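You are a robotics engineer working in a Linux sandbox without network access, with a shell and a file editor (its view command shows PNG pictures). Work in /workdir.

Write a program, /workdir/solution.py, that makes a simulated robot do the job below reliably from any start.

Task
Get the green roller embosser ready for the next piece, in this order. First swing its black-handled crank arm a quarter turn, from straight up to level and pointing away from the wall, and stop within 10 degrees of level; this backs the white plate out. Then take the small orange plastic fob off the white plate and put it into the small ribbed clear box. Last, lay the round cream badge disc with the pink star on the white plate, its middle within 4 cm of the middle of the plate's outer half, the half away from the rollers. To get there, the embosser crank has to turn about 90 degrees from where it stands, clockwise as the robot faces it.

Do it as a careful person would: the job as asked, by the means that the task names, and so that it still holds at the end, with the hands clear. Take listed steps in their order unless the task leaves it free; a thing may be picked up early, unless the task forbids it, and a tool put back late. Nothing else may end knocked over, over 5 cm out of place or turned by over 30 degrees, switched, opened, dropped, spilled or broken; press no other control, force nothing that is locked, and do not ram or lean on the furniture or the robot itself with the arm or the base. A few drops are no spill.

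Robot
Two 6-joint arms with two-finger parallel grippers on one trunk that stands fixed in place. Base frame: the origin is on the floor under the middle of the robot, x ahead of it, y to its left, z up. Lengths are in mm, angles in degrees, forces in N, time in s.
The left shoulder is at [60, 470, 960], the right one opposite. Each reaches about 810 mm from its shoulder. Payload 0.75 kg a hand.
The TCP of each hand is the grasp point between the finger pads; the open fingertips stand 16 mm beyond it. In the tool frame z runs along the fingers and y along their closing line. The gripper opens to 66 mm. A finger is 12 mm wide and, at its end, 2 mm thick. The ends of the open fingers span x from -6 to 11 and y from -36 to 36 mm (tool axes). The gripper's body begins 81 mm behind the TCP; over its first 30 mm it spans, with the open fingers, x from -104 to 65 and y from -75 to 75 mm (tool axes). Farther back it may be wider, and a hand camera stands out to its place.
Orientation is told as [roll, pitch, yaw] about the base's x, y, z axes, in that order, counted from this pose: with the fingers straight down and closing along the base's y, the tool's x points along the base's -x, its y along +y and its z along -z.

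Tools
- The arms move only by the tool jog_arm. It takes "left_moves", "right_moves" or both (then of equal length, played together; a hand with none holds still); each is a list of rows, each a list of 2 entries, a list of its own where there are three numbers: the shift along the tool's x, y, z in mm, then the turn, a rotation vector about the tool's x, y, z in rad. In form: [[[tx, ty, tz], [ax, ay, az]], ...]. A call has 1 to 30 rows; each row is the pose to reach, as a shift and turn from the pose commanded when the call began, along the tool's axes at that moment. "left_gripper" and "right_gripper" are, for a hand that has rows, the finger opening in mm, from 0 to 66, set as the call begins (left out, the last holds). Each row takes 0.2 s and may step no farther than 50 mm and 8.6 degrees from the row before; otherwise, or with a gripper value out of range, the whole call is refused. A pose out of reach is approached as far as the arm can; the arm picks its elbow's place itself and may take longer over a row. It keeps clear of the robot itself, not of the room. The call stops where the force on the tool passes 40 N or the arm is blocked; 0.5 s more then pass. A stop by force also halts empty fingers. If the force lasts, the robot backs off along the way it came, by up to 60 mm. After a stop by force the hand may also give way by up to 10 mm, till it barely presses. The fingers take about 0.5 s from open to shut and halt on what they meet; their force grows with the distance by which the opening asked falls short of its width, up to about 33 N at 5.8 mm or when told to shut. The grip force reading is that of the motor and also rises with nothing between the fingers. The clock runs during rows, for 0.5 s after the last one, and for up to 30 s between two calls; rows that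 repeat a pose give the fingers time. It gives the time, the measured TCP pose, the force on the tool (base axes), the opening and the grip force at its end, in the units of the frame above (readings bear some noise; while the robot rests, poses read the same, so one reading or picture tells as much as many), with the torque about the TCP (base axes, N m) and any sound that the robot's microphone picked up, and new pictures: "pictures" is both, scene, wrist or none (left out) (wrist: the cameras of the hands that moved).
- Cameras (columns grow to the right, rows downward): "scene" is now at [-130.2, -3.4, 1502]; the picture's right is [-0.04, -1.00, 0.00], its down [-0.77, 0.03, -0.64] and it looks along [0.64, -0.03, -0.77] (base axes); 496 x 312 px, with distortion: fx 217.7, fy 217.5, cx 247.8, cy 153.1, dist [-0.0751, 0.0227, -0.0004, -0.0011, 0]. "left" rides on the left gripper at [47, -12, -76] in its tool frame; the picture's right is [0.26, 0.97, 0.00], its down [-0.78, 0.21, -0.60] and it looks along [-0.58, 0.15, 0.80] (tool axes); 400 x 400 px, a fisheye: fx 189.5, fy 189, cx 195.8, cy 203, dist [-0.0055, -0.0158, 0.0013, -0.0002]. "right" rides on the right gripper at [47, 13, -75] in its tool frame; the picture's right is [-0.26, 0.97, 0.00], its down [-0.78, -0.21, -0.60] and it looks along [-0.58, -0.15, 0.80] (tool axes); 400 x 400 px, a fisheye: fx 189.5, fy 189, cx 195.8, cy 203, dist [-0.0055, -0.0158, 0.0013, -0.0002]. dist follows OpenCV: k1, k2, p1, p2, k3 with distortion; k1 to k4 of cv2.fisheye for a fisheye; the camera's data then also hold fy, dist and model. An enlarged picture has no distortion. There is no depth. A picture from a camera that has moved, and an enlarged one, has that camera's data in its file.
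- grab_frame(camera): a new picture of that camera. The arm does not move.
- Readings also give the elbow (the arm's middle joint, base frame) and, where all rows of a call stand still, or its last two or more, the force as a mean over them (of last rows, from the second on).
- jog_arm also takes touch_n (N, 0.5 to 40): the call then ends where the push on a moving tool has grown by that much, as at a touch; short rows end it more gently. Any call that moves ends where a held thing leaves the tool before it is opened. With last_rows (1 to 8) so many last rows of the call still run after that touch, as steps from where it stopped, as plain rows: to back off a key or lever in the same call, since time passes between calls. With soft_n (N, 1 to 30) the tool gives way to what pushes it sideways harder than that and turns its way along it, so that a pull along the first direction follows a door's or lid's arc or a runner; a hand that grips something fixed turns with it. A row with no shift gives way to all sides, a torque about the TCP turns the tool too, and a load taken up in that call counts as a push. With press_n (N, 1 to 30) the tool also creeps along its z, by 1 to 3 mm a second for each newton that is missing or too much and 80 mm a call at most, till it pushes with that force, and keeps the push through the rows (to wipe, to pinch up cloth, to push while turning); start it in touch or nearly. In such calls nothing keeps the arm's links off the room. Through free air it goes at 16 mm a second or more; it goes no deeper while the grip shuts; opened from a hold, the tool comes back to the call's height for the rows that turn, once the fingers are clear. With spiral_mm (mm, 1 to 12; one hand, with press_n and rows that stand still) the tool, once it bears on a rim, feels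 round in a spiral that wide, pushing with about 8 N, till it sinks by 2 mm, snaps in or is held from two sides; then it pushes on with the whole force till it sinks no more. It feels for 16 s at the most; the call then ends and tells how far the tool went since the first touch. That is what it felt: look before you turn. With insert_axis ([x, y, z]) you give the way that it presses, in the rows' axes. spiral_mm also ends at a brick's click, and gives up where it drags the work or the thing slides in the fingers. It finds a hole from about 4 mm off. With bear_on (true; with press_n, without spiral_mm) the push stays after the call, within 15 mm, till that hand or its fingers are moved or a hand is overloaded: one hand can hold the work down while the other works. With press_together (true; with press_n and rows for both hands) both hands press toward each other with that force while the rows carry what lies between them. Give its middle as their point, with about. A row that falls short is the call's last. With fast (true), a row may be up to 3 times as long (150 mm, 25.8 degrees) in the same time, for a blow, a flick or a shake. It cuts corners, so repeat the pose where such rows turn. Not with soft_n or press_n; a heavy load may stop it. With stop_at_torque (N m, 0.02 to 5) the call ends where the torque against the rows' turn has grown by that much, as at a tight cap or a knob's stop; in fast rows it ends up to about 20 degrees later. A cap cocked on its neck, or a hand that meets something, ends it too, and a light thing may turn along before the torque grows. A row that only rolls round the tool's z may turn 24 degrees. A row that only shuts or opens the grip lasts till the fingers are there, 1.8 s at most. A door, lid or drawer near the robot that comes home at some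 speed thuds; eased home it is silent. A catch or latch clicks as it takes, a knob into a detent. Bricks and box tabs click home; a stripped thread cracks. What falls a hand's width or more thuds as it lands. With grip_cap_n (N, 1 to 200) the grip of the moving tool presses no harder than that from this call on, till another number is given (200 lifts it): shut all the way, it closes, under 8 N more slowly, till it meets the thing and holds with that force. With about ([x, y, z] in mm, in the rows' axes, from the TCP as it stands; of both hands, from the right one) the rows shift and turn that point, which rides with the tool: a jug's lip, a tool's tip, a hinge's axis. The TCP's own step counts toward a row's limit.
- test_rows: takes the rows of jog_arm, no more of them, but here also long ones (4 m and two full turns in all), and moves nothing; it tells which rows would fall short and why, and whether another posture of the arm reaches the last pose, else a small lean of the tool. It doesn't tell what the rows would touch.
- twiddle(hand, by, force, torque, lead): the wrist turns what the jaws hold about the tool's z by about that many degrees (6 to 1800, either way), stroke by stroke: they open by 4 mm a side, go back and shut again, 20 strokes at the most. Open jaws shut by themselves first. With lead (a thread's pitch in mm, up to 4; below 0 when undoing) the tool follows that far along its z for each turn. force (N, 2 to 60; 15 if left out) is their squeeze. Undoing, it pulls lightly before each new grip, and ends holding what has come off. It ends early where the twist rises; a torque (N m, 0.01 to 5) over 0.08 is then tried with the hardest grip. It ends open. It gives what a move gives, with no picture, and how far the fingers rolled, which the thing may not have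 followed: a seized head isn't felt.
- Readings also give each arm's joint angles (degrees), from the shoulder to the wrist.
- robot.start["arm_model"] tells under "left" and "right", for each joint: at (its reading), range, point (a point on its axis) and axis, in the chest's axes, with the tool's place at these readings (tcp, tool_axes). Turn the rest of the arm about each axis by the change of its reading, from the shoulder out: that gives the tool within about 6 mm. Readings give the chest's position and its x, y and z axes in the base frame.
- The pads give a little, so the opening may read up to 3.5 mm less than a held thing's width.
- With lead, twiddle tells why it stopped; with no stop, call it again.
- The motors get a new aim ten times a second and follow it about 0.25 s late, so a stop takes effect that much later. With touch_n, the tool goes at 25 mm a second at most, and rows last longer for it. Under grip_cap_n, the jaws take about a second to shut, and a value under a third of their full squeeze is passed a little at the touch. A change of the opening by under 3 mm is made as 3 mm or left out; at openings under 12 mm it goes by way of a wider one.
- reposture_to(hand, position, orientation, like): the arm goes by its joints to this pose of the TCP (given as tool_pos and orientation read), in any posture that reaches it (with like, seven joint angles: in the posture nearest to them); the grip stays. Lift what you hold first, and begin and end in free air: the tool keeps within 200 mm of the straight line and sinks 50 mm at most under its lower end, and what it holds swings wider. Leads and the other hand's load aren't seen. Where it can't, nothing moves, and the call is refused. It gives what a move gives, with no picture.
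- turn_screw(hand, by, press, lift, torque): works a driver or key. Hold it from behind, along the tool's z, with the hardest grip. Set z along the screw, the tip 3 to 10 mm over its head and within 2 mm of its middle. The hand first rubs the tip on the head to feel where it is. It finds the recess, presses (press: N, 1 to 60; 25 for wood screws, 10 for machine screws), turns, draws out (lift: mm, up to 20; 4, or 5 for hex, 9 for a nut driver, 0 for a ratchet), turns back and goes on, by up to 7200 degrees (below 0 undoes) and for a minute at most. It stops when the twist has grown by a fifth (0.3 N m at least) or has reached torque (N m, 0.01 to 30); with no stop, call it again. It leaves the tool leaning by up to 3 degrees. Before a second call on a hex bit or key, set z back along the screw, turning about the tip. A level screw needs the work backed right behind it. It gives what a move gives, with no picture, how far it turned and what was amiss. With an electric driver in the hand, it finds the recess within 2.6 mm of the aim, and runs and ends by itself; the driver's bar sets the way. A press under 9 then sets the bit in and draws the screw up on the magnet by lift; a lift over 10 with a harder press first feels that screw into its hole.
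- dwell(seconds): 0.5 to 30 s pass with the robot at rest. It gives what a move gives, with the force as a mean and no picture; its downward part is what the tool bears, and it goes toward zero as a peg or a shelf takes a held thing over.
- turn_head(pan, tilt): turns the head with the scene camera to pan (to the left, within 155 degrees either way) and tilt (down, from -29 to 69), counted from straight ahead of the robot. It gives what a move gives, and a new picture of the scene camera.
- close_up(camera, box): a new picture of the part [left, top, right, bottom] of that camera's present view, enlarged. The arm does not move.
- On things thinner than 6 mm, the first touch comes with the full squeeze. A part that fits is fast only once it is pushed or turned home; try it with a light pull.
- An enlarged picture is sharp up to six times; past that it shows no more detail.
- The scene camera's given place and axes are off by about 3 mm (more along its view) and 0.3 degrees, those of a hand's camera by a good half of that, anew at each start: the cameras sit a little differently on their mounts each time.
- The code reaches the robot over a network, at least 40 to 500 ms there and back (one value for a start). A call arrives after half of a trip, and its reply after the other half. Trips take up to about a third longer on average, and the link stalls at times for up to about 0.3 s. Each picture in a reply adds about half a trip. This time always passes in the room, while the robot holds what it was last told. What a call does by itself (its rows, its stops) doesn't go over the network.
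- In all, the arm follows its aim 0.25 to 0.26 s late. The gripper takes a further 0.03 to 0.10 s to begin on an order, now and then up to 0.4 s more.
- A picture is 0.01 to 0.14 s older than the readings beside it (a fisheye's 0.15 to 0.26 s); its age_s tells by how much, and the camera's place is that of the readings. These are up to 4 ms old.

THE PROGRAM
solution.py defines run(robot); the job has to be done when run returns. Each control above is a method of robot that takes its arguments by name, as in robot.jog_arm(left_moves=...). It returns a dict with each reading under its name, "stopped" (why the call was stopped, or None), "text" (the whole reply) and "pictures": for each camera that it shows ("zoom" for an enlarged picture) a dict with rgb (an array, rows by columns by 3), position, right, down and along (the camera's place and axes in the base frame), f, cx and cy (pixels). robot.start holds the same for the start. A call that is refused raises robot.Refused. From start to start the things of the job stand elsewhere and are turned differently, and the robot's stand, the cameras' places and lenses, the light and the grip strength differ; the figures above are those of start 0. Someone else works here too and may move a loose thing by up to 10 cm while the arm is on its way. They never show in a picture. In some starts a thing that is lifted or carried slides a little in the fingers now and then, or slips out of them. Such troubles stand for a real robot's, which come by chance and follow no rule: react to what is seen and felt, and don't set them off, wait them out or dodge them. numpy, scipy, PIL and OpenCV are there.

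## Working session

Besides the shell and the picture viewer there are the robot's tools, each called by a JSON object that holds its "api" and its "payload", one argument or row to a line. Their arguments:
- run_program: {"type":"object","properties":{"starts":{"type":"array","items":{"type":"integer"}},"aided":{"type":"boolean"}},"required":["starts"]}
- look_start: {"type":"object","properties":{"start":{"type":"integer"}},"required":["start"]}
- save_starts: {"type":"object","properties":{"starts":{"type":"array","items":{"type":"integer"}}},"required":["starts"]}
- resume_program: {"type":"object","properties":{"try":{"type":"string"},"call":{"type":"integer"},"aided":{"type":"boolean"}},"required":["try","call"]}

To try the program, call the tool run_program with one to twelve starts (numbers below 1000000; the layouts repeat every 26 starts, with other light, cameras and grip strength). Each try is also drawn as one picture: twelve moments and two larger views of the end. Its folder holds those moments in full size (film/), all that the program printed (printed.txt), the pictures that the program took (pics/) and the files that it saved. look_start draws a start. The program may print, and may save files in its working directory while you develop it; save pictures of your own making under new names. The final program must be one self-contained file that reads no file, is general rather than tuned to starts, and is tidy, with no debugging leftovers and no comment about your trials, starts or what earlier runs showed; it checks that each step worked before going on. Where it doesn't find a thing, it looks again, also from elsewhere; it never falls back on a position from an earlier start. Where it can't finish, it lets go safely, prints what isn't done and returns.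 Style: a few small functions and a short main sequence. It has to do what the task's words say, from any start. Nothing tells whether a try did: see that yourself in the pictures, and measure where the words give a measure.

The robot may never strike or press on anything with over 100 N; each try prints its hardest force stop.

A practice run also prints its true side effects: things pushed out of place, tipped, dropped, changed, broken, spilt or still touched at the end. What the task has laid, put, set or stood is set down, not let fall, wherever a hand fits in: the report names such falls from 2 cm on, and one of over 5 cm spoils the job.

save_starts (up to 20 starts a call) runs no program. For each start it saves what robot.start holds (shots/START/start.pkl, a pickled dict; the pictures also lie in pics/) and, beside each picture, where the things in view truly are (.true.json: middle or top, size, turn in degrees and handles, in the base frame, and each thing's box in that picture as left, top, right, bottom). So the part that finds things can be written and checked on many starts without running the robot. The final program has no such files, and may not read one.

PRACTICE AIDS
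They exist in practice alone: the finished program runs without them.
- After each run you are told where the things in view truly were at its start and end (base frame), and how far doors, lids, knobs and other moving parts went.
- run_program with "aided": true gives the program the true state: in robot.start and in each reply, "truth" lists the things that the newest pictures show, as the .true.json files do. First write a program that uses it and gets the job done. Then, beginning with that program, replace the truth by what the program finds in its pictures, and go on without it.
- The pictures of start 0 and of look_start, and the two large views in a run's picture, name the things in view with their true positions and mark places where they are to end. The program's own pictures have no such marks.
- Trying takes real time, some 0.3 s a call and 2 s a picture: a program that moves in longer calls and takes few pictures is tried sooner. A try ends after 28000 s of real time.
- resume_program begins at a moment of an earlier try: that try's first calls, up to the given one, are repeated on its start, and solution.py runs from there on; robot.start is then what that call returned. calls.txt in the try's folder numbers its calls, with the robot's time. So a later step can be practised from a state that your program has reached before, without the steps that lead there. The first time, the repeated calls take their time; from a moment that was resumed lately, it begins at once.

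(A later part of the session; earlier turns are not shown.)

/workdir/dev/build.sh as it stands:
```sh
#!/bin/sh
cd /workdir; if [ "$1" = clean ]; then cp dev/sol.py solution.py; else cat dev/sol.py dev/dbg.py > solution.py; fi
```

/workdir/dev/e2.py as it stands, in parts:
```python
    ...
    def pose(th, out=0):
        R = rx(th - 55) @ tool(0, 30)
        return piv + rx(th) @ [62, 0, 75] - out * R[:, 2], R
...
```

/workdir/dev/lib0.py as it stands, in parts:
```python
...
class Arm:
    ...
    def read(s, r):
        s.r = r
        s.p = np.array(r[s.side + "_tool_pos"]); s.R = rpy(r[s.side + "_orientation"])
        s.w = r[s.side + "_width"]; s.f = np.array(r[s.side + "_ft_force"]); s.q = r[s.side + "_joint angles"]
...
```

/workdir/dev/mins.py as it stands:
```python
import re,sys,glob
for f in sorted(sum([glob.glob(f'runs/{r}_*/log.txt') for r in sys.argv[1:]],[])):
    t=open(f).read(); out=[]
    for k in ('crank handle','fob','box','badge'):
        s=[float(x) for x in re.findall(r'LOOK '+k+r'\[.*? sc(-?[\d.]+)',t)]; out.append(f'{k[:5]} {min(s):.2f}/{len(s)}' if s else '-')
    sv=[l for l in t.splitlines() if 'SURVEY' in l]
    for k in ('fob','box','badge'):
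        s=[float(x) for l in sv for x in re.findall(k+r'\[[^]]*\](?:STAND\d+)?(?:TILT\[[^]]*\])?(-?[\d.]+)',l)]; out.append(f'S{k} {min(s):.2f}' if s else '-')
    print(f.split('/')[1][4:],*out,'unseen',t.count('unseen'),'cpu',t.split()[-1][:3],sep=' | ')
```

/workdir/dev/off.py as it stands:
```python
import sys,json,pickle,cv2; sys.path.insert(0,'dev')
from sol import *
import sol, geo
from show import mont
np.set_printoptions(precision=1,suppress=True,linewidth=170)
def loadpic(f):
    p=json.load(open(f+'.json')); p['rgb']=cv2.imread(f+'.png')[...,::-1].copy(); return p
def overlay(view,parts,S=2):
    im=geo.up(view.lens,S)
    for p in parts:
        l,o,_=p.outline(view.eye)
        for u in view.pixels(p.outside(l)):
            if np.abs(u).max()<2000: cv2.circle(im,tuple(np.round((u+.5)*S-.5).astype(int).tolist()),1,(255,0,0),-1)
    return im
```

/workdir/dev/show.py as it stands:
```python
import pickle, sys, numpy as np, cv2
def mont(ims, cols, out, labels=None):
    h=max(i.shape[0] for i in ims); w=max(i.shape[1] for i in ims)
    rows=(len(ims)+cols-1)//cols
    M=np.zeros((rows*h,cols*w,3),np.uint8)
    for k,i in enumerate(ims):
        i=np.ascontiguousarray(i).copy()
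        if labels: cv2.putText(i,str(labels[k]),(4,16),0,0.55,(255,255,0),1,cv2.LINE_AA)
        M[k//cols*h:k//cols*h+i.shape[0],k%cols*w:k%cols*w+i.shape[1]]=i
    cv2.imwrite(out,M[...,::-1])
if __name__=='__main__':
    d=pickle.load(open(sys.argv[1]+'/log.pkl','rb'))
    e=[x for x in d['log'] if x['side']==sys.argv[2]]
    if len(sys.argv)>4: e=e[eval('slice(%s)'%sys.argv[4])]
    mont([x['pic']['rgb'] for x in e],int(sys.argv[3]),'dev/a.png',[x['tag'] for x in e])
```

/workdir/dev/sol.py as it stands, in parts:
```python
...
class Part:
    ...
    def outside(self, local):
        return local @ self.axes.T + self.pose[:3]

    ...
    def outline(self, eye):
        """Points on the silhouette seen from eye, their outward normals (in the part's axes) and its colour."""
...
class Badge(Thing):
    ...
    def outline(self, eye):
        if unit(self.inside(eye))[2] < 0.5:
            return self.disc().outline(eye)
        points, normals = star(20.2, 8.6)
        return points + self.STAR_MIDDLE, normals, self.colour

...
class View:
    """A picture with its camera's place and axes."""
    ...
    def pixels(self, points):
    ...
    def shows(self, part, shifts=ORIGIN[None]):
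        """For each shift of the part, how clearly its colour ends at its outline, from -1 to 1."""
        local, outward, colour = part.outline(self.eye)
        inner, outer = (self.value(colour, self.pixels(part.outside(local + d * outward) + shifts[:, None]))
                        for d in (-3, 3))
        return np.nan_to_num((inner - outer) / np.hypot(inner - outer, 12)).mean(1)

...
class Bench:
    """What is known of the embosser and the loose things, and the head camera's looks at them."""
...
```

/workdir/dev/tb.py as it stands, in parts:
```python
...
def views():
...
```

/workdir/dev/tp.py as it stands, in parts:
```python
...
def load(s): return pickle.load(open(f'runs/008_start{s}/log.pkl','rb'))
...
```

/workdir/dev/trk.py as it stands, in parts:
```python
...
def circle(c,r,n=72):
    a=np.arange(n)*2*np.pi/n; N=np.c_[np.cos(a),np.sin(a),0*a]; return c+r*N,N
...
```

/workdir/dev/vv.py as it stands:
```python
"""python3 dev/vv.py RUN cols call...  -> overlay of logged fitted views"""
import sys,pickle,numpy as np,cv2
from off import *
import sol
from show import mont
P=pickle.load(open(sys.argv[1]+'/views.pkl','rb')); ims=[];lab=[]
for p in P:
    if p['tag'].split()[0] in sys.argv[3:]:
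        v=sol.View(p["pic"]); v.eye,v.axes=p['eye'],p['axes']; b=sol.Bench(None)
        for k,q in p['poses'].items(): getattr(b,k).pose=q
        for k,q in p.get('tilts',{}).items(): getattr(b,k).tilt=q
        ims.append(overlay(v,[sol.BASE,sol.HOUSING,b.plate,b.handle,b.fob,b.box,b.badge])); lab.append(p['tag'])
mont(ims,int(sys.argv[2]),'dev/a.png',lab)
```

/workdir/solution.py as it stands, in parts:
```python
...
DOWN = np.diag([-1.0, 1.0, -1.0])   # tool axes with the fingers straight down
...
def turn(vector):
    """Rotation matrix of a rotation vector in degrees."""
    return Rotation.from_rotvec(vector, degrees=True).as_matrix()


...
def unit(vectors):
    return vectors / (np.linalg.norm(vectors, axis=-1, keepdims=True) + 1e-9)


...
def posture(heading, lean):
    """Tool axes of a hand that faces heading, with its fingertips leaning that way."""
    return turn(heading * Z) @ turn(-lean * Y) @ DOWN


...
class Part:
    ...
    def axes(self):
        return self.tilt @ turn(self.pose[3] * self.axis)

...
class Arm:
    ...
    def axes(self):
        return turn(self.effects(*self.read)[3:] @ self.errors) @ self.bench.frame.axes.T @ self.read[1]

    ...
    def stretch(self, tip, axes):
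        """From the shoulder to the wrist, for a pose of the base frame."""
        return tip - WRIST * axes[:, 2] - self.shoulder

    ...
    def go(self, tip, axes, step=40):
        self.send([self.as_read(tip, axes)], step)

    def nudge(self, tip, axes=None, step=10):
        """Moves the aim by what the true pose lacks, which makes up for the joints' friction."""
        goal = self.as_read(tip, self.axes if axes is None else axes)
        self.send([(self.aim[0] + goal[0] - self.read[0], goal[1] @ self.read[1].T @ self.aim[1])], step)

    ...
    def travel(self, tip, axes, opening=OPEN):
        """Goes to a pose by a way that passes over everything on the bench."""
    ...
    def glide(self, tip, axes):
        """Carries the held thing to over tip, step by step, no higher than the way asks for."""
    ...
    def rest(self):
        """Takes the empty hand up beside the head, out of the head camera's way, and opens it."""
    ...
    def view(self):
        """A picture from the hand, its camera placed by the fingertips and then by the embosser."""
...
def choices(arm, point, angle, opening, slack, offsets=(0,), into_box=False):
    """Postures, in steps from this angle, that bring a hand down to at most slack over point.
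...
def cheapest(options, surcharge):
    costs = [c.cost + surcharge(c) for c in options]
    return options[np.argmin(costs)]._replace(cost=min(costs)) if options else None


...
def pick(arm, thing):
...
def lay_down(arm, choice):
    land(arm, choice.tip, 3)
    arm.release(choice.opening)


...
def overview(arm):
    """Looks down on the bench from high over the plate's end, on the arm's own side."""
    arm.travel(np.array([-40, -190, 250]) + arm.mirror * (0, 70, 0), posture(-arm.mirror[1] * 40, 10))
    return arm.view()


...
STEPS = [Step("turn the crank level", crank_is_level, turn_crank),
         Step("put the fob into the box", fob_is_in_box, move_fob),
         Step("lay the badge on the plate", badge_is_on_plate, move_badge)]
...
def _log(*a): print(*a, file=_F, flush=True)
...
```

{"api": "run_program", "payload": {
  "starts": [58,64,65,66,67,68,69,70,71,72,73,74]
}}

```text
start 58: the program ran to its end; ended at 211 s after 121 calls; force stops 0; side effects: none; picture: runs/021_start58/film.png
truly, at the start (base frame, mm): embosser crank middle [501.0, 200.0, 977.0], turned to 180.0 degrees (shut 0.0, open 720.0); prepaid fob middle [370.0, 95.0, 835.0], turned -90.0 degrees; ribbed clear box middle [440.0, -75.0, 825.0], turned -90.0 degrees; printed badge front middle [280.0, -70.0, 802.0], turned -90.0 degrees; embosser platen top top [370.0, 145.0, 831.0], turned 0.0 degrees; glitter shaker middle [510.0, 534.0, 1278.0], turned 8.0 degrees; glitter shaker middle [553.0, 534.0, 1278.0], turned 0.0 degrees; glitter shaker middle [598.0, 534.0, 1278.0], turned 3.0 degrees; taped case of key rings middle [570.0, 605.0, 1310.0], turned 0.0 degrees; glitter shaker middle [641.0, 534.0, 1278.0], turned 13.0 degrees; embosser roller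 middle [370.0, 200.0, 853.0], turned to 143.2 degrees (shut 0.0, open 360.0); glitter shaker middle [699.0, 532.0, 1278.0], turned 12.0 degrees
truly, at the end (base frame, mm): embosser crank middle [501.0, 148.0, 925.0], turned to 90.5 degrees (shut 0.0, open 720.0); prepaid fob middle [439.0, -76.0, 808.0], turned -179.0 degrees; ribbed clear box middle [441.0, -74.0, 825.0], turned -90.0 degrees; printed badge front middle [370.0, 68.0, 833.0], turned -75.0 degrees; embosser platen top top [370.0, 118.0, 831.0], turned 0.0 degrees; embosser roller middle [370.0, 200.0, 853.0], turned to 72.0 degrees (shut 0.0, open 360.0); embosser platen middle [370.0, 118.0, 826.0], slid to 27.6 (shut 0.0, open 220.0)
truly, parts that move: embosser crank turns from 0 (shut) to 720 (open) degrees: 180 at the start, 90.5 to 180.1 on the way, 90.5 at the end; embosser roller turns from 0 (shut) to 360 (open) degrees: 143.2 at the start, 72 to 143.3 on the way, 72 at the end; embosser platen slides from 0 (shut) to 220 (open) mm: 55 at the start, 27.6 to 55 on the way, 27.6 at the end
All done.

start 64: the program ran to its end; ended at 198 s after 111 calls; force stops 0; side effects: none; picture: runs/021_start64/film.png
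truly, at the start (base frame, mm): embosser crank middle [501.0, 250.0, 977.0], turned to 180.0 degrees (shut 0.0, open 720.0); prepaid fob middle [370.0, 145.0, 835.0], turned -90.0 degrees; ribbed clear box middle [440.0, -25.0, 825.0], turned -90.0 degrees; printed badge front middle [280.0, -20.0, 802.0], turned -90.0 degrees; embosser platen top top [370.0, 195.0, 831.0], turned 0.0 degrees; embosser platen middle [370.0, 195.0, 826.0], slid to 55.0 (shut 0.0, open 220.0); glitter shaker middle [510.0, 584.0, 1278.0], turned 8.0 degrees
truly, at the end (base frame, mm): embosser crank middle [501.0, 198.0, 926.0], turned to 91.5 degrees (shut 0.0, open 720.0); prepaid fob middle [451.0, -35.0, 808.0], turned -50.0 degrees; ribbed clear box middle [440.0, -25.0, 825.0], turned -90.0 degrees; printed badge front middle [372.0, 118.0, 833.0], turned -75.0 degrees; embosser platen top top [370.0, 168.0, 831.0], turned 0.0 degrees; embosser roller middle [370.0, 250.0, 853.0], turned to 72.8 degrees (shut 0.0, open 360.0); glitter shaker middle [598.0, 584.0, 1278.0], turned 3.0 degrees; embosser platen middle [370.0, 168.0, 826.0], slid to 28.0 (shut 0.0, open 220.0); taped case of key rings middle [570.0, 655.0, 1310.0], turned 0.0 degrees
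truly, parts that move: embosser crank turns from 0 (shut) to 720 (open) degrees: 180 at the start, 91.5 to 180.3 on the way, 91.5 at the end; embosser platen slides from 0 (shut) to 220 (open) mm: 55 at the start, 28 to 55.1 on the way, 28 at the end; embosser roller turns from 0 (shut) to 360 (open) degrees: 73.2 at the start, 72.8 to 73.2 on the way, 72.8 at the end
All done.

start 65: the program ran to its end; ended at 232 s after 113 calls; force stops 0; side effects: none; picture: runs/021_start65/film.png
truly, at the start (base frame, mm): embosser crank middle [551.0, 350.0, 977.0], turned to 180.0 degrees (shut 0.0, open 720.0); prepaid fob middle [420.0, 245.0, 835.0], turned -90.0 degrees; ribbed clear box middle [490.0, 75.0, 825.0], turned -90.0 degrees; printed badge front middle [330.0, 80.0, 802.0], turned -90.0 degrees; embosser platen top top [420.0, 295.0, 831.0], turned 0.0 degrees; embosser platen middle [420.0, 295.0, 826.0], slid to 55.0 (shut 0.0, open 220.0)
truly, at the end (base frame, mm): embosser crank middle [551.0, 298.0, 926.0], turned to 91.0 degrees (shut 0.0, open 720.0); prepaid fob middle [490.0, 76.0, 808.0], turned 0.0 degrees; ribbed clear box middle [490.0, 76.0, 825.0], turned -90.0 degrees; printed badge front middle [419.0, 220.0, 833.0], turned -74.0 degrees; embosser platen top top [420.0, 268.0, 831.0], turned 0.0 degrees; embosser roller middle [420.0, 350.0, 853.0], turned to 72.4 degrees (shut 0.0, open 360.0); embosser platen middle [420.0, 268.0, 826.0], slid to 27.8 (shut 0.0, open 220.0)
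truly, parts that move: embosser crank turns from 0 (shut) to 720 (open) degrees: 180 at the start, 91 to 180.3 on the way, 91 at the end; embosser platen slides from 0 (shut) to 220 (open) mm: 55 at the start, 27.8 to 55.1 on the way, 27.8 at the end; embosser roller turns from 0 (shut) to 360 (open) degrees: 72.5 at the start, 72.4 to 72.5 on the way, 72.4 at the end
All done.

start 66: the program ran to its end; ended at 213 s after 109 calls; force stops 0; side effects: none; picture: runs/021_start66/film.png
truly, at the start (base frame, mm): embosser crank middle [501.0, 300.0, 977.0], turned to 180.0 degrees (shut 0.0, open 720.0); prepaid fob middle [370.0, 195.0, 835.0], turned -90.0 degrees; ribbed clear box middle [440.0, 25.0, 825.0], turned -90.0 degrees; printed badge front middle [280.0, 30.0, 802.0], turned -90.0 degrees; embosser platen top top [370.0, 245.0, 831.0], turned 0.0 degrees; embosser platen middle [370.0, 245.0, 826.0], slid to 55.0 (shut 0.0, open 220.0)
truly, at the end (base frame, mm): embosser crank middle [501.0, 248.0, 926.0], turned to 91.3 degrees (shut 0.0, open 720.0); prepaid fob middle [436.0, 30.0, 808.0], turned -89.0 degrees; ribbed clear box middle [439.0, 25.0, 825.0], turned -90.0 degrees; printed badge front middle [371.0, 168.0, 833.0], turned -74.0 degrees; embosser platen top top [370.0, 218.0, 831.0], turned 0.0 degrees; embosser roller middle [370.0, 300.0, 853.0], turned to 72.6 degrees (shut 0.0, open 360.0); embosser platen middle [370.0, 218.0, 826.0], slid to 27.9 (shut 0.0, open 220.0)
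truly, parts that move: embosser crank turns from 0 (shut) to 720 (open) degrees: 180 at the start, 91.3 to 180 on the way, 91.3 at the end; embosser platen slides from 0 (shut) to 220 (open) mm: 55 at the start, 27.9 to 55 on the way, 27.9 at the end; embosser roller turns from 0 (shut) to 360 (open) degrees: 72.7 at the start, 72.6 to 72.7 on the way, 72.6 at the end
All done.

start 67: the program ran to its end; ended at 203 s after 113 calls; force stops 0; side effects: none; picture: runs/021_start67/film.png
truly, at the start (base frame, mm): embosser crank middle [501.0, 300.0, 977.0], turned to 180.0 degrees (shut 0.0, open 720.0); prepaid fob middle [370.0, 195.0, 835.0], turned -90.0 degrees; ribbed clear box middle [440.0, 25.0, 825.0], turned -90.0 degrees; printed badge front middle [280.0, 30.0, 802.0], turned -90.0 degrees; embosser platen top top [370.0, 245.0, 831.0], turned 0.0 degrees; glitter shaker middle [510.0, 634.0, 1278.0], turned 8.0 degrees; embosser platen middle [370.0, 245.0, 826.0], slid to 55.0 (shut 0.0, open 220.0); glitter shaker middle [553.0, 634.0, 1278.0], turned 0.0 degrees
truly, at the end (base frame, mm): embosser crank middle [501.0, 248.0, 927.0], turned to 92.1 degrees (shut 0.0, open 720.0); prepaid fob middle [439.0, 26.0, 808.0], turned -93.0 degrees; ribbed clear box middle [440.0, 25.0, 825.0], turned -90.0 degrees; printed badge front middle [372.0, 167.0, 833.0], turned -76.0 degrees; embosser platen top top [370.0, 218.0, 831.0], turned 0.0 degrees; embosser roller middle [370.0, 300.0, 853.0], turned to 73.3 degrees (shut 0.0, open 360.0); embosser platen middle [370.0, 218.0, 826.0], slid to 28.1 (shut 0.0, open 220.0)
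truly, parts that move: embosser crank turns from 0 (shut) to 720 (open) degrees: 180 at the start, 92.1 to 181.8 on the way, 92.1 at the end; embosser platen slides from 0 (shut) to 220 (open) mm: 55 at the start, 28.1 to 55.6 on the way, 28.1 at the end; embosser roller turns from 0 (shut) to 360 (open) degrees: 73.3 at the start, 73.3 to 73.3 on the way, 73.3 at the end
All done.

start 68: the program ran to its end; ended at 194 s after 109 calls; force stops 0; side effects: none; picture: runs/021_start68/film.png
truly, at the start (base frame, mm): embosser crank middle [501.0, 300.0, 977.0], turned to 180.0 degrees (shut 0.0, open 720.0); prepaid fob middle [370.0, 195.0, 835.0], turned -90.0 degrees; ribbed clear box middle [440.0, 25.0, 825.0], turned -90.0 degrees; printed badge front middle [280.0, 30.0, 802.0], turned -90.0 degrees; embosser platen top top [370.0, 245.0, 831.0], turned 0.0 degrees; glitter shaker middle [510.0, 634.0, 1278.0], turned 8.0 degrees; embosser platen middle [370.0, 245.0, 826.0], slid to 55.0 (shut 0.0, open 220.0); glitter shaker middle [553.0, 634.0, 1278.0], turned 0.0 degrees
truly, at the end (base frame, mm): embosser crank middle [501.0, 248.0, 927.0], turned to 92.0 degrees (shut 0.0, open 720.0); prepaid fob middle [441.0, 28.0, 808.0], turned -88.0 degrees; ribbed clear box middle [440.0, 25.0, 825.0], turned -90.0 degrees; printed badge front middle [370.0, 168.0, 833.0], turned -76.0 degrees; embosser platen top top [370.0, 218.0, 831.0], turned 0.0 degrees; embosser roller middle [370.0, 300.0, 853.0], turned to 73.2 degrees (shut 0.0, open 360.0); embosser platen middle [370.0, 218.0, 826.0], slid to 28.1 (shut 0.0, open 220.0)
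truly, parts that move: embosser crank turns from 0 (shut) to 720 (open) degrees: 180 at the start, 92 to 180.1 on the way, 92 at the end; embosser platen slides from 0 (shut) to 220 (open) mm: 55 at the start, 28.1 to 55 on the way, 28.1 at the end; embosser roller turns from 0 (shut) to 360 (open) degrees: 73.6 at the start, 73.2 to 73.6 on the way, 73.2 at the end
All done.

start 69: the program ran to its end; ended at 187 s after 119 calls; force stops 0; side effects: none; picture: runs/021_start69/film.png
truly, at the start (base frame, mm): embosser crank middle [551.0, 350.0, 977.0], turned to 180.0 degrees (shut 0.0, open 720.0); prepaid fob middle [420.0, 245.0, 835.0], turned -90.0 degrees; ribbed clear box middle [490.0, 75.0, 825.0], turned -90.0 degrees; printed badge front middle [330.0, 80.0, 802.0], turned -90.0 degrees; embosser platen top top [420.0, 295.0, 831.0], turned 0.0 degrees; embosser roller middle [420.0, 350.0, 853.0], turned to 143.2 degrees (shut 0.0, open 360.0); embosser platen middle [420.0, 295.0, 826.0], slid to 55.0 (shut 0.0, open 220.0)
truly, at the end (base frame, mm): embosser crank middle [551.0, 298.0, 927.0], turned to 92.6 degrees (shut 0.0, open 720.0); prepaid fob middle [491.0, 75.0, 808.0], turned -4.0 degrees; ribbed clear box middle [490.0, 75.0, 825.0], turned -90.0 degrees; printed badge front middle [420.0, 219.0, 833.0], turned -90.0 degrees; embosser platen top top [420.0, 268.0, 831.0], turned 0.0 degrees; embosser roller middle [420.0, 350.0, 853.0], turned to 73.7 degrees (shut 0.0, open 360.0); embosser platen middle [420.0, 268.0, 826.0], slid to 28.3 (shut 0.0, open 220.0)
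truly, parts that move: embosser crank turns from 0 (shut) to 720 (open) degrees: 180 at the start, 92.6 to 180.2 on the way, 92.6 at the end; embosser roller turns from 0 (shut) to 360 (open) degrees: 143.2 at the start, 73.7 to 143.4 on the way, 73.7 at the end; embosser platen slides from 0 (shut) to 220 (open) mm: 55 at the start, 28.3 to 55 on the way, 28.3 at the end
All done.

start 70: the program ran to its end; ended at 182 s after 113 calls; force stops 0; side effects: none; picture: runs/021_start70/film.png
truly, at the start (base frame, mm): embosser crank middle [501.0, 300.0, 977.0], turned to 180.0 degrees (shut 0.0, open 720.0); prepaid fob middle [370.0, 195.0, 835.0], turned -90.0 degrees; ribbed clear box middle [440.0, 25.0, 825.0], turned -90.0 degrees; printed badge front middle [280.0, 30.0, 802.0], turned -90.0 degrees; embosser platen top top [370.0, 245.0, 831.0], turned 0.0 degrees; embosser platen middle [370.0, 245.0, 826.0], slid to 55.0 (shut 0.0, open 220.0); glitter shaker middle [553.0, 634.0, 1278.0], turned 0.0 degrees
truly, at the end (base frame, mm): embosser crank middle [501.0, 248.0, 926.0], turned to 90.9 degrees (shut 0.0, open 720.0); prepaid fob middle [441.0, 26.0, 808.0], turned -88.0 degrees; ribbed clear box middle [440.0, 25.0, 825.0], turned -90.0 degrees; printed badge front middle [369.0, 170.0, 833.0], turned -121.0 degrees; embosser platen top top [370.0, 218.0, 831.0], turned 0.0 degrees; embosser roller middle [370.0, 300.0, 853.0], turned to 72.3 degrees (shut 0.0, open 360.0); embosser platen middle [370.0, 218.0, 826.0], slid to 27.8 (shut 0.0, open 220.0)
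truly, parts that move: embosser crank turns from 0 (shut) to 720 (open) degrees: 180 at the start, 90.9 to 181.7 on the way, 90.9 at the end; embosser platen slides from 0 (shut) to 220 (open) mm: 55 at the start, 27.8 to 55.5 on the way, 27.8 at the end; embosser roller turns from 0 (shut) to 360 (open) degrees: 72.6 at the start, 72.3 to 72.6 on the way, 72.3 at the end
All done.

start 71: the program ran to its end; ended at 196 s after 113 calls; force stops 0; side effects: none; picture: runs/021_start71/film.png
truly, at the start (base frame, mm): embosser crank middle [501.0, 300.0, 977.0], turned to 180.0 degrees (shut 0.0, open 720.0); prepaid fob middle [370.0, 195.0, 835.0], turned -90.0 degrees; ribbed clear box middle [440.0, 25.0, 825.0], turned -90.0 degrees; printed badge front middle [280.0, 30.0, 802.0], turned -90.0 degrees; embosser platen top top [370.0, 245.0, 831.0], turned 0.0 degrees; embosser platen middle [370.0, 245.0, 826.0], slid to 55.0 (shut 0.0, open 220.0)
truly, at the end (base frame, mm): embosser crank middle [501.0, 248.0, 926.0], turned to 90.7 degrees (shut 0.0, open 720.0); prepaid fob middle [440.0, 26.0, 808.0], turned -88.0 degrees; ribbed clear box middle [440.0, 25.0, 825.0], turned -90.0 degrees; printed badge front middle [370.0, 170.0, 833.0], turned -121.0 degrees; embosser platen top top [370.0, 218.0, 831.0], turned 0.0 degrees; embosser roller middle [370.0, 300.0, 853.0], turned to 72.2 degrees (shut 0.0, open 360.0); glitter shaker middle [510.0, 634.0, 1278.0], turned 8.0 degrees; embosser platen middle [370.0, 218.0, 826.0], slid to 27.7 (shut 0.0, open 220.0); glitter shaker middle [553.0, 634.0, 1278.0], turned 0.0 degrees; glitter shaker middle [598.0, 634.0, 1278.0], turned 3.0 degrees
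truly, parts that move: embosser crank turns from 0 (shut) to 720 (open) degrees: 180 at the start, 90.7 to 180 on the way, 90.7 at the end; embosser platen slides from 0 (shut) to 220 (open) mm: 55 at the start, 27.7 to 55 on the way, 27.7 at the end; embosser roller turns from 0 (shut) to 360 (open) degrees: 73.6 at the start, 72.2 to 73.6 on the way, 72.2 at the end
All done.

start 72: the program ran to its end; ended at 195 s after 118 calls; force stops 0; side effects: none; picture: runs/021_start72/film.png
truly, at the start (base frame, mm): embosser crank middle [501.0, 300.0, 977.0], turned to 180.0 degrees (shut 0.0, open 720.0); prepaid fob middle [370.0, 195.0, 835.0], turned -90.0 degrees; ribbed clear box middle [440.0, 25.0, 825.0], turned -90.0 degrees; printed badge front middle [280.0, 30.0, 802.0], turned -90.0 degrees; embosser platen top top [370.0, 245.0, 831.0], turned 0.0 degrees; embosser platen middle [370.0, 245.0, 826.0], slid to 55.0 (shut 0.0, open 220.0)
truly, at the end (base frame, mm): embosser crank middle [501.0, 248.0, 927.0], turned to 92.1 degrees (shut 0.0, open 720.0); prepaid fob middle [441.0, 26.0, 808.0], turned -89.0 degrees; ribbed clear box middle [441.0, 25.0, 825.0], turned -90.0 degrees; printed badge front middle [372.0, 167.0, 833.0], turned -75.0 degrees; embosser platen top top [370.0, 218.0, 831.0], turned 0.0 degrees; embosser roller middle [370.0, 300.0, 853.0], turned to 73.3 degrees (shut 0.0, open 360.0); embosser platen middle [370.0, 218.0, 826.0], slid to 28.1 (shut 0.0, open 220.0)
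truly, parts that move: embosser crank turns from 0 (shut) to 720 (open) degrees: 180 at the start, 92.1 to 180 on the way, 92.1 at the end; embosser platen slides from 0 (shut) to 220 (open) mm: 55 at the start, 28.1 to 55 on the way, 28.1 at the end; embosser roller turns from 0 (shut) to 360 (open) degrees: 73.3 at the start, 73.3 to 73.3 on the way, 73.3 at the end
All done.

start 73: the program ran to its end; ended at 212 s after 119 calls; force stops 0; side effects: none; picture: runs/021_start73/film.png
truly, at the start (base frame, mm): embosser crank middle [501.0, 200.0, 977.0], turned to 180.0 degrees (shut 0.0, open 720.0); prepaid fob middle [370.0, 95.0, 835.0], turned -90.0 degrees; ribbed clear box middle [440.0, -75.0, 825.0], turned -90.0 degrees; printed badge front middle [280.0, -70.0, 802.0], turned -90.0 degrees; embosser platen top top [370.0, 145.0, 831.0], turned 0.0 degrees; glitter shaker middle [510.0, 534.0, 1278.0], turned 8.0 degrees; glitter shaker middle [553.0, 534.0, 1278.0], turned 0.0 degrees; glitter shaker middle [598.0, 534.0, 1278.0], turned 3.0 degrees; taped case of key rings middle [570.0, 605.0, 1310.0], turned 0.0 degrees; glitter shaker middle [641.0, 534.0, 1278.0], turned 13.0 degrees; embosser roller middle [370.0, 200.0, 853.0], turned to 143.2 degrees (shut 0.0, open 360.0); glitter shaker middle [699.0, 532.0, 1278.0], turned 12.0 degrees
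truly, at the end (base frame, mm): embosser crank middle [501.0, 148.0, 926.0], turned to 91.1 degrees (shut 0.0, open 720.0); prepaid fob middle [438.0, -76.0, 808.0], turned -90.0 degrees; ribbed clear box middle [439.0, -75.0, 825.0], turned -90.0 degrees; printed badge front middle [371.0, 69.0, 833.0], turned -90.0 degrees; embosser platen top top [370.0, 118.0, 831.0], turned 0.0 degrees; glitter shaker middle [510.0, 534.0, 1278.0], turned 8.0 degrees; glitter shaker middle [553.0, 534.0, 1278.0], turned 0.0 degrees; embosser roller middle [370.0, 200.0, 853.0], turned to 72.5 degrees (shut 0.0, open 360.0); glitter shaker middle [598.0, 534.0, 1278.0], turned 3.0 degrees; taped case of key rings middle [570.0, 605.0, 1310.0], turned 0.0 degrees; glitter shaker middle [641.0, 534.0, 1278.0], turned 13.0 degrees; embosser platen middle [370.0, 118.0, 826.0], slid to 27.8 (shut 0.0, open 220.0)
truly, parts that move: embosser crank turns from 0 (shut) to 720 (open) degrees: 180 at the start, 91.1 to 180 on the way, 91.1 at the end; embosser roller turns from 0 (shut) to 360 (open) degrees: 143.2 at the start, 72.5 to 143.2 on the way, 72.5 at the end; embosser platen slides from 0 (shut) to 220 (open) mm: 55 at the start, 27.8 to 55 on the way, 27.8 at the end
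All done.

start 74: the program ran to its end; ended at 247 s after 124 calls; force stops 0; side effects: none; picture: runs/021_start74/film.png
truly, at the start (base frame, mm): embosser crank middle [501.0, 350.0, 977.0], turned to 180.0 degrees (shut 0.0, open 720.0); prepaid fob middle [370.0, 245.0, 835.0], turned -90.0 degrees; ribbed clear box middle [440.0, 75.0, 825.0], turned -90.0 degrees; printed badge front middle [280.0, 80.0, 802.0], turned -90.0 degrees; embosser platen top top [370.0, 295.0, 831.0], turned 0.0 degrees; embosser platen middle [370.0, 295.0, 826.0], slid to 55.0 (shut 0.0, open 220.0); glitter shaker middle [510.0, 684.0, 1278.0], turned 8.0 degrees
truly, at the end (base frame, mm): embosser crank middle [501.0, 298.0, 926.0], turned to 90.9 degrees (shut 0.0, open 720.0); prepaid fob middle [440.0, 80.0, 808.0], turned -91.0 degrees; ribbed clear box middle [440.0, 75.0, 825.0], turned -90.0 degrees; printed badge front middle [370.0, 220.0, 833.0], turned -74.0 degrees; embosser platen top top [370.0, 268.0, 831.0], turned 0.0 degrees; embosser roller middle [370.0, 350.0, 853.0], turned to 72.4 degrees (shut 0.0, open 360.0); embosser platen middle [370.0, 268.0, 826.0], slid to 27.8 (shut 0.0, open 220.0); glitter shaker middle [510.0, 684.0, 1278.0], turned 8.0 degrees; glitter shaker middle [553.0, 684.0, 1278.0], turned 0.0 degrees
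truly, parts that move: embosser crank turns from 0 (shut) to 720 (open) degrees: 180 at the start, 90.9 to 180.1 on the way, 90.9 at the end; embosser platen slides from 0 (shut) to 220 (open) mm: 55 at the start, 27.8 to 55 on the way, 27.8 at the end; embosser roller turns from 0 (shut) to 360 (open) degrees: 73 at the start, 72.4 to 73 on the way, 72.4 at the end
All done.
```

```bash
cd /workdir; python3 dev/mins.py 021; for f in runs/0{19,20,21}*/log.txt; do grep -H 'LOOK crank' $f | awk '{for(i=1;i<=NF;i++) if($i ~ /^sc/){v=substr($i,3); if(v+0<0.66) print $1,$2,$i}}' ; done | sed 's/runs.//; s/.log.txt://' | tr '\n' ';'; echo; python3 - <<'E'
import glob,re,numpy as np
for f in sorted(glob.glob('/workdir/runs/0*/log.txt')):
    t=open(f).read(); o=[]
    b=[np.array(m.split(),float) for m in re.findall(r'(?:rib|LOOK box)\[([^]]*)\]',t)]
    b=[x for x in b if len(x)>=2]
    if b and max(np.hypot(x[0]-70,x[1]+275) for x in b)>25: o.append(('box',b[-1][:2]))
    s=[np.array(m.split(),float) for m in re.findall(r'LOOK fob\[([^]]*)\]',t)][:3]
    if s and max(np.hypot(x[0],x[1]+132) for x in s)>20: o.append(('fob',s[-1][:2]))
    s=[np.array(m.split(),float) for m in re.findall(r'LOOK badge\[([^]]*)\]',t)][:3]
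    if s and max(np.hypot(x[0]+90,x[1]+270) for x in s)>20: o.append(('badge',s[-1][:2]))
    if o: print(f.split('/')[3],*[f'{a}{p.round()}' for a,p in o],end='; ')
E
```

```text
start58 | crank 0.58/8 | fob 0.99/5 | box 0.60/3 | badge 0.98/5 | Sfob 0.86 | Sbox 0.82 | Sbadge 0.96 | unseen | 0 | cpu | 40.
start64 | crank 0.85/8 | fob 0.84/4 | box 0.45/2 | badge 0.99/5 | Sfob 0.95 | Sbox 0.81 | Sbadge 0.97 | unseen | 0 | cpu | 44.
start65 | crank 0.76/8 | fob 0.80/4 | box 0.59/2 | badge 0.99/4 | Sfob 0.84 | Sbox 0.88 | Sbadge 0.97 | unseen | 0 | cpu | 42.
start66 | crank 0.56/8 | fob 0.80/4 | box 0.66/3 | badge 0.99/4 | Sfob 0.78 | Sbox 0.88 | Sbadge 0.96 | unseen | 0 | cpu | 47.
start67 | crank 0.78/8 | fob 0.85/5 | box 0.59/3 | badge 0.99/5 | Sfob 0.88 | Sbox 0.82 | Sbadge 0.97 | unseen | 0 | cpu | 45.
start68 | crank 0.84/8 | fob 0.84/4 | box 0.59/2 | badge 0.99/4 | Sfob 0.89 | Sbox 0.83 | Sbadge 0.97 | unseen | 0 | cpu | 44.
start69 | crank 0.89/8 | fob 0.83/4 | box 0.50/3 | badge 0.71/6 | Sfob 0.89 | Sbox 0.87 | Sbadge 0.97 | unseen | 0 | cpu | 44.
start70 | crank 0.78/8 | fob 0.80/4 | box 0.63/3 | badge 0.49/6 | Sfob 0.85 | Sbox 0.87 | Sbadge 0.96 | unseen | 0 | cpu | 44.
start71 | crank 0.80/8 | fob 0.83/4 | box 0.46/2 | badge 0.53/7 | Sfob 0.88 | Sbox 0.79 | Sbadge 0.96 | unseen | 0 | cpu | 50.
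start72 | crank 0.88/8 | fob 0.81/5 | box 0.57/4 | badge 0.99/5 | Sfob 0.90 | Sbox 0.84 | Sbadge 0.97 | unseen | 0 | cpu | 46.
start73 | crank 0.80/8 | fob 0.99/6 | box 0.65/3 | badge 0.99/4 | Sfob 0.88 | Sbox 0.89 | Sbadge 0.97 | unseen | 0 | cpu | 43.
start74 | crank 0.83/12 | fob 0.84/4 | box 0.67/3 | badge 0.99/4 | Sfob 0.90 | Sbox 0.88 | Sbadge 0.97 | unseen | 0 | cpu | 46.
019_start48 #12 sc0.62;019_start48 #14 sc0.64;020_start52 #10 sc0.62;020_start52 #12 sc0.58;020_start52 #14 sc0.64;020_start52 #28 sc0.61;020_start52 #30 sc0.61;020_start52 #32 sc0.65;020_start58 #10 sc0.53;020_start58 #26 sc0.57;020_start58 #28 sc0.58;020_start60 #10 sc0.60;020_start60 #12 sc0.57;020_start60 #14 sc0.60;020_start60 #24 sc0.58;020_start60 #26 sc0.58;020_start60 #28 sc0.61;021_start58 #10 sc0.60;021_start58 #26 sc0.58;021_start58 #28 sc0.58;021_start66 #10 sc0.60;021_start66 #12 sc0.56;021_start66 #14 sc0.58;021_start66 #28 sc0.63;021_start66 #30 sc0.62;021_start66 #32 sc0.62;
013_start0 box[-91. 128.]; 013_start6 badge[ -40. -281.]; 013_start8 box[  60. -259.]; 014_start8 badge[ -30. -278.]; 015_start11 badge[ -28. -270.]; 015_start7 badge[ -15. -274.]; 016_start13 badge[ -25. -280.]; 016_start15 badge[ -32. -276.]; 017_start12 badge[ -38. -261.]; 017_start17 badge[ -46. -284.]; 017_start20 badge[ -33. -252.]; 018_start19 badge[ -28. -260.]; 019_start42 badge[ -38. -263.]; 019_start49 badge[ -35. -276.]; 020_start60 badge[ -29. -267.]; 020_start62 badge[ -31. -282.]; 021_start69 badge[ -35. -253.]; 021_start70 badge[ -24. -272.]; 021_start71 badge[ -13. -266.]; 
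```

```bash
cd /workdir; python3 dev/vv.py runs/021_start66 3 10 12 28 >/dev/null; cp dev/a.png dev/b1.png; python3 dev/vv.py runs/021_start58 3 10 26 28; python3 -c "
import cv2,numpy as np
a=cv2.imread('dev/b1.png');b=cv2.imread('dev/a.png');cv2.imwrite('dev/a.png',cv2.resize(np.vstack([a,b]),None,fx=.6,fy=.6,interpolation=cv2.INTER_AREA))"; ls runs | sed 's/_start/:/' | awk -F: '{a[$1]=a[$1]" "$2} END{for(k in a) print k":"a[k]}' | sort | head -18; for s in 69 70 71; do grep 'LOOK badge' runs/021_start$s/log.txt | sed 's/ e\[.*//; s/  */ /g' | head -3; done
```

```text
002: 1
004: 0
005: 0 2 9
006: 0 3 8
007: 2
008: 0 1 10 13 3 5 6 7 8 9
009: 0 5 6
010: 0 5 6
011: 5
012: 5
013: 0 5 6 8
014: 0 8
015: 1 10 11 2 3 4 7 9
016: 12 13 14 15
017: 12 16 17 18 19 20
018: 18 19 20 21 22 23
019: 40 41 42 43 44 45 46 47 48 49 50 51
020: 52 53 54 55 56 57 58 59 60 61 62 63
 #82 LOOK badge[ -91.3 -270. 0. -0.2] sc0.99 tip[ -94.5 -267.3 67.8]
 #84 LOOK badge[ -36.8 -253. 0. -2.8] sc0.71 tip[ -87.7 -273.6 38.7]
 #86 LOOK badge[ -35.4 -253.2 0. -2.5] sc0.99 tip[ -37.7 -251.7 70.2]
 #78 LOOK badge[ -90.6 -269.3 0. -0. ] sc0.99 tip[ -89.3 -266.8 68.2]
 #80 LOOK badge[ -25.9 -271.9 0. -1.4] sc0.49 tip[ -88.5 -272.3 38.8]
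 #82 LOOK badge[ -24.2 -272.3 0. -1.2] sc0.99 tip[ -26. -269.9 70. ]
 #79 LOOK badge[ -90.5 -270.1 0. 0.1] sc0.99 tip[ -89.5 -268.9 69.6]
 #81 LOOK badge[ -29.8 -266.9 0. -0.1] sc0.53 tip[ -88.7 -271.3 38.3]
 #83 LOOK badge[ -13. -266.5 0. -0.1] sc0.98 tip[ -29.6 -265.8 70.4]
```

View /workdir/dev/a.png

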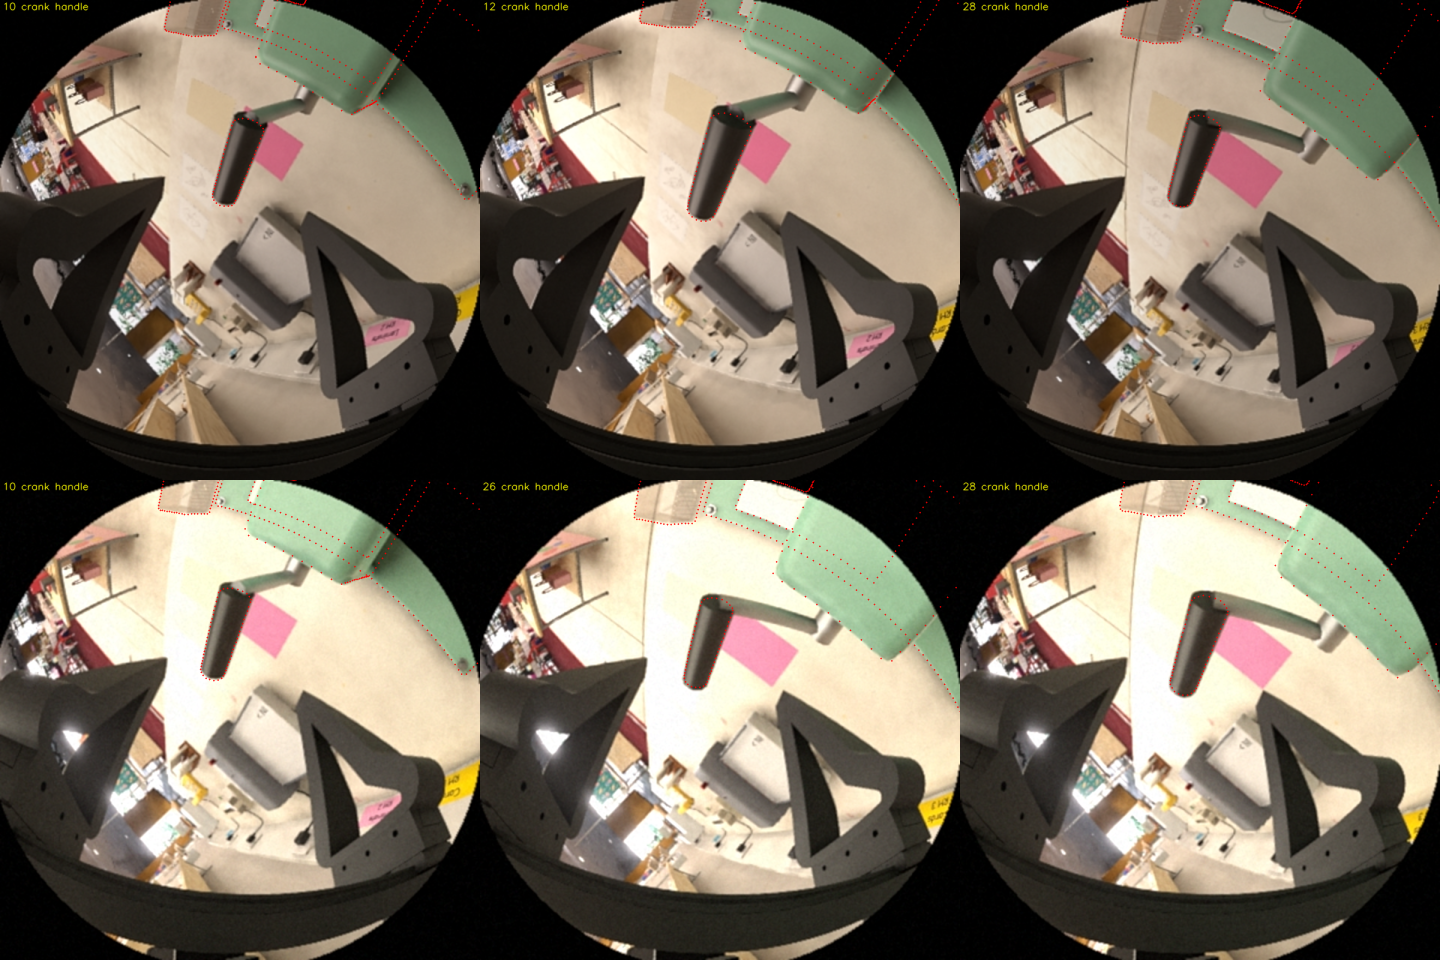

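```bash
cd /workdir; python3 - <<'E'
import sys; sys.path.insert(0,'dev')
from off import *
ims=[]
for run,call in (('021_start66','12'),('021_start58','26'),('021_start68','12')):
    p=[q for q in pickle.load(open(f'runs/{run}/views.pkl','rb')) if q['tag'].split()[0]==call][0]
    v=sol.View(p['pic']); v.eye,v.axes=p['eye'],p['axes']; h=sol.Bench(None).handle; h.pose=p['poses']['handle']
    l,o,c=h.outline(v.eye); u=v.pixels(h.outside(l)); m=u.mean(0); S=5
    M=np.array([[S,0,250-S*m[0]],[0,S,280-S*m[1]]]); im=cv2.warpAffine(np.asarray(p['pic']['rgb']),M,(500,560),flags=cv2.INTER_CUBIC)
    for d,col in((-3,(255,0,0)),(0,(0,255,0)),(3,(0,0,255))):
        for w in v.pixels(h.outside(l+d*o)): cv2.circle(im,tuple(np.round(M@np.r_[w,1]).astype(int).tolist()),2,col,-1)
    ims.append(im); print(v.shows(h))
mont(ims,3,'dev/a.png',['a','b','c'])
E
grep -l 'rib\[' runs/00[5-9]*/log.txt runs/01[0-3]*/log.txt 2>/dev/null | head -0; for f in runs/00[5-9]*/log.txt runs/01[0-3]*/log.txt; do echo -n "$(echo $f | cut -d/ -f2):$(grep -o 'rib\[[^]]*\]' $f | tail -1 | tr -s ' ') "; done
```

```text
[0.6]
[0.6]
[0.9]
009_start0: 009_start5:rib[ 70. -275. 25.] 009_start6: 010_start0:rib[ 68. -274. 25.] 010_start5:rib[ 65. -273. 25.] 010_start6:rib[ 70. -275. 25.] 013_start0:rib[-91. 128. 357.] 013_start5:rib[ 66. -274. 25.] 013_start6:rib[ 63. -277. 25.] 013_start8:rib[ 60. -259. 25.] 
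```

View /workdir/dev/a.png

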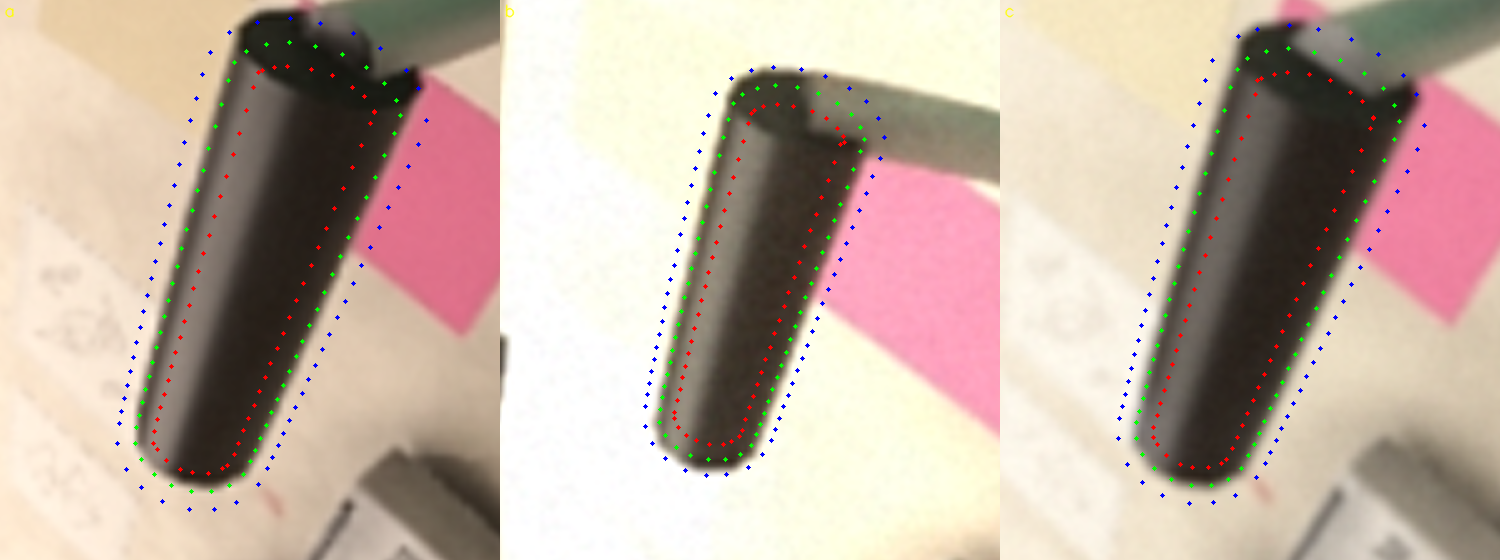

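```bash
cd /workdir; ls runs/008_start13 runs/006_start3; for d in runs/00[2-9]_* runs/01[0-2]_*; do echo -n "$(basename $d): "; cat $d/printed.txt $d/log.txt 2>/dev/null | grep -i -o 'rib[a-z ]*\[[^]]*\]\|box\[[^]]*\]' | tr -s ' ' | sed -n '1p;$p' | tr '\n' ' '; echo; done | cut -c1-120
```

```text
runs/006_start3:
calls.txt
film
film.png
log.pkl
pics
printed.txt
solution.py

runs/008_start13:
calls.txt
film
film.png
log.pkl
pics
printed.txt
solution.py
002_start1: 
004_start0: 
005_start0: 
005_start2: 
005_start9: 
006_start0: 
006_start3: 
006_start8: 
007_start2: 
008_start0: 
008_start1: 
008_start10: 
008_start13: 
008_start3: 
008_start5: 
008_start6: 
008_start7: 
008_start8: 
008_start9: 
009_start0: 
009_start5: box[ 71.4 -274.5 0. 0.4] rib[ 70. -275. 25.] 
009_start6: 
010_start0: rib[ 70. -275. 25.] box[ 69.7 -272.3 0. 1.9] 
010_start5: rib[ 70. -275. 25.] box[ 66.4 -273. 0. 2.4] 
010_start6: rib[ 70. -275. 25.] box[ 71.6 -274. 0. 0.7] 
011_start5: 
012_start5: 
```

```bash
cd /workdir; python3 - <<'E'
import glob,pickle,numpy as np
for f in sorted(glob.glob('runs/00*/log.pkl')):
    L=pickle.load(open(f,'rb')); tr={}
    def walk(o):
        if isinstance(o,dict):
            if 'name' in o and 'centre' in o: tr.setdefault(o['name'][:3],[]).append(o['centre'])
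            else:
                for v in o.values(): walk(v)
        elif isinstance(o,(list,tuple)):
            for v in o: walk(v)
    walk(L); out=[]
    for k in('rib','pre','pri'):
        a=np.array(tr.get(k,[]))
        if len(a):
            d=a-a[0]; flat=d[(np.abs(d[:,2])<1.5)]
            j=np.diff(flat,axis=0); big=j[np.hypot(j[:,0],j[:,1])>(15 if k=='rib' else 35)] if len(j) else []
            if len(big): out.append(f'{k}{np.round(big[:2,:2]).tolist()}')
    if out: print(f.split('/')[1],*out)
E
```

```text
008_start0 rib[[28.0, 12.0], [-28.0, -12.0]]
008_start1 rib[[63.0, 4.0], [32.0, 1.0]]
008_start10 rib[[83.0, 2.0], [-83.0, -2.0]]
008_start3 pri[[55.0, 18.0], [-55.0, -18.0]]
008_start8 rib[[-48.0, 6.0], [48.0, -6.0]]
```

```bash
cd /workdir; cat dev/droptest.py; cat > dev/movetest.py <<'E'

# ======== practice harness: the robot itself shifts the box / fob, then the program goes on with the old belief
_mf = move_fob
def _shifted(arms, bench):
    if not _S.get("shifted"):
        _S["shifted"] = True
        key = int(round(bench.frame.pose[0] / 50)) * 7 + int(round(bench.frame.pose[1] / 50))
        rng = np.random.default_rng(int(abs(bench.frame.pose[3]) * 1e6) % 100000)
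        what = rng.choice(["box", "box", "fob"])
        arm = min(arms, key=lambda a: np.linalg.norm(a.stretch(bench.frame.outside(bench.box.pose[:3] + 60 * X), DOWN))) if what == "box" else arms[0]
        if not arm.sighted: overview(arm)
        if what == "box":
            d = np.array([[90, 3, 0], [60, 5, 0], [-55, 5, 0], [28, 12, 0], [75, 2, 0]][rng.integers(5)], float)
            _log("TESTDROP box", d, arm.side)
            p = bench.box.pose[:3] + 22 * Z
            end = p + d + 31 * unit(d)
            c = cheapest(choices(arm, end + 40 * Z, 0, 4, 5), lambda c: 0)
            ax = c.axes if c else posture(0, 35)
            arm.travel(p + 70 * Z, ax, 2); arm.view(); arm.nudge(p + 40 * Z, ax); arm.nudge(p, ax)
            for k in range(1, 7): arm.nudge(p + (end - p) * k / 6, ax)
            arm.nudge(end - 20 * unit(d), ax)
            arm.go(arm.tip + 90 * Z, ax, 12); arm.rest()
        else:
            d = np.array([[31, 51, 0], [-40, 40, 0], [45, -10, 0], [-45, 5, 0]][rng.integers(4)], float)
            _log("TESTDROP fob", d, arm.side)
            old = bench.fob.pose.copy()
            pick(arm, bench.fob); g = arm.held.grasp
            ax = posture(-90, 0) if d[1] > 20 else g.axes
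            if d[1] > 20: ax = turn(-22 * X) @ g.axes if g.axes[1, 2] > -0.3 and False else g.axes
            d[1] = min(d[1], 15)
            arm.glide(g.tip + d, g.axes); lay_down(arm, g._replace(tip=g.tip + d)); arm.rest()
            bench.fob.pose = old
        _log("TESTDROP done")
    _mf(arms, bench)
STEPS[1] = STEPS[1]._replace(do=_shifted)
E
sh dev/build.sh; cat dev/movetest.py >> solution.py
```

```text
# ======== recovery test: let go over an edge once per thing
import random as _rnd
_carry = carry; _dropped = set()
def carry(arms, thing, target, heights, set_down):
    if thing.name in _dropped: return _carry(arms, thing, target, heights, set_down)
    plans = [(plan.cost, arm) for arm in arms if (plan := best_grasp(arm, thing))]
    _, arm = min(plans, key=lambda plan: plan[0])
    if not arm.sighted: overview(arm)
    pick(arm, thing); _dropped.add(thing.name)
    c = best_release(releases(arm, thing), arm.held.up)
    y = _rnd.choice((-167.5, -209.5)) - _rnd.uniform(2, 26 if thing.name == "badge" else 14)
    u = (y - arm.tip[1]) / (c.tip[1] - arm.tip[1])
    p = arm.tip + u * (c.tip - arm.tip); r = turn(u * turn_between(arm.axes, c.axes)) @ arm.axes
    arm.glide(p, r); arm.nudge(np.r_[p[:2], 56 if thing.name == "fob" else 44]); _log("TESTDROP", p)
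    arm.release(arm.width + 6)
    raise Trouble("test drop")
```

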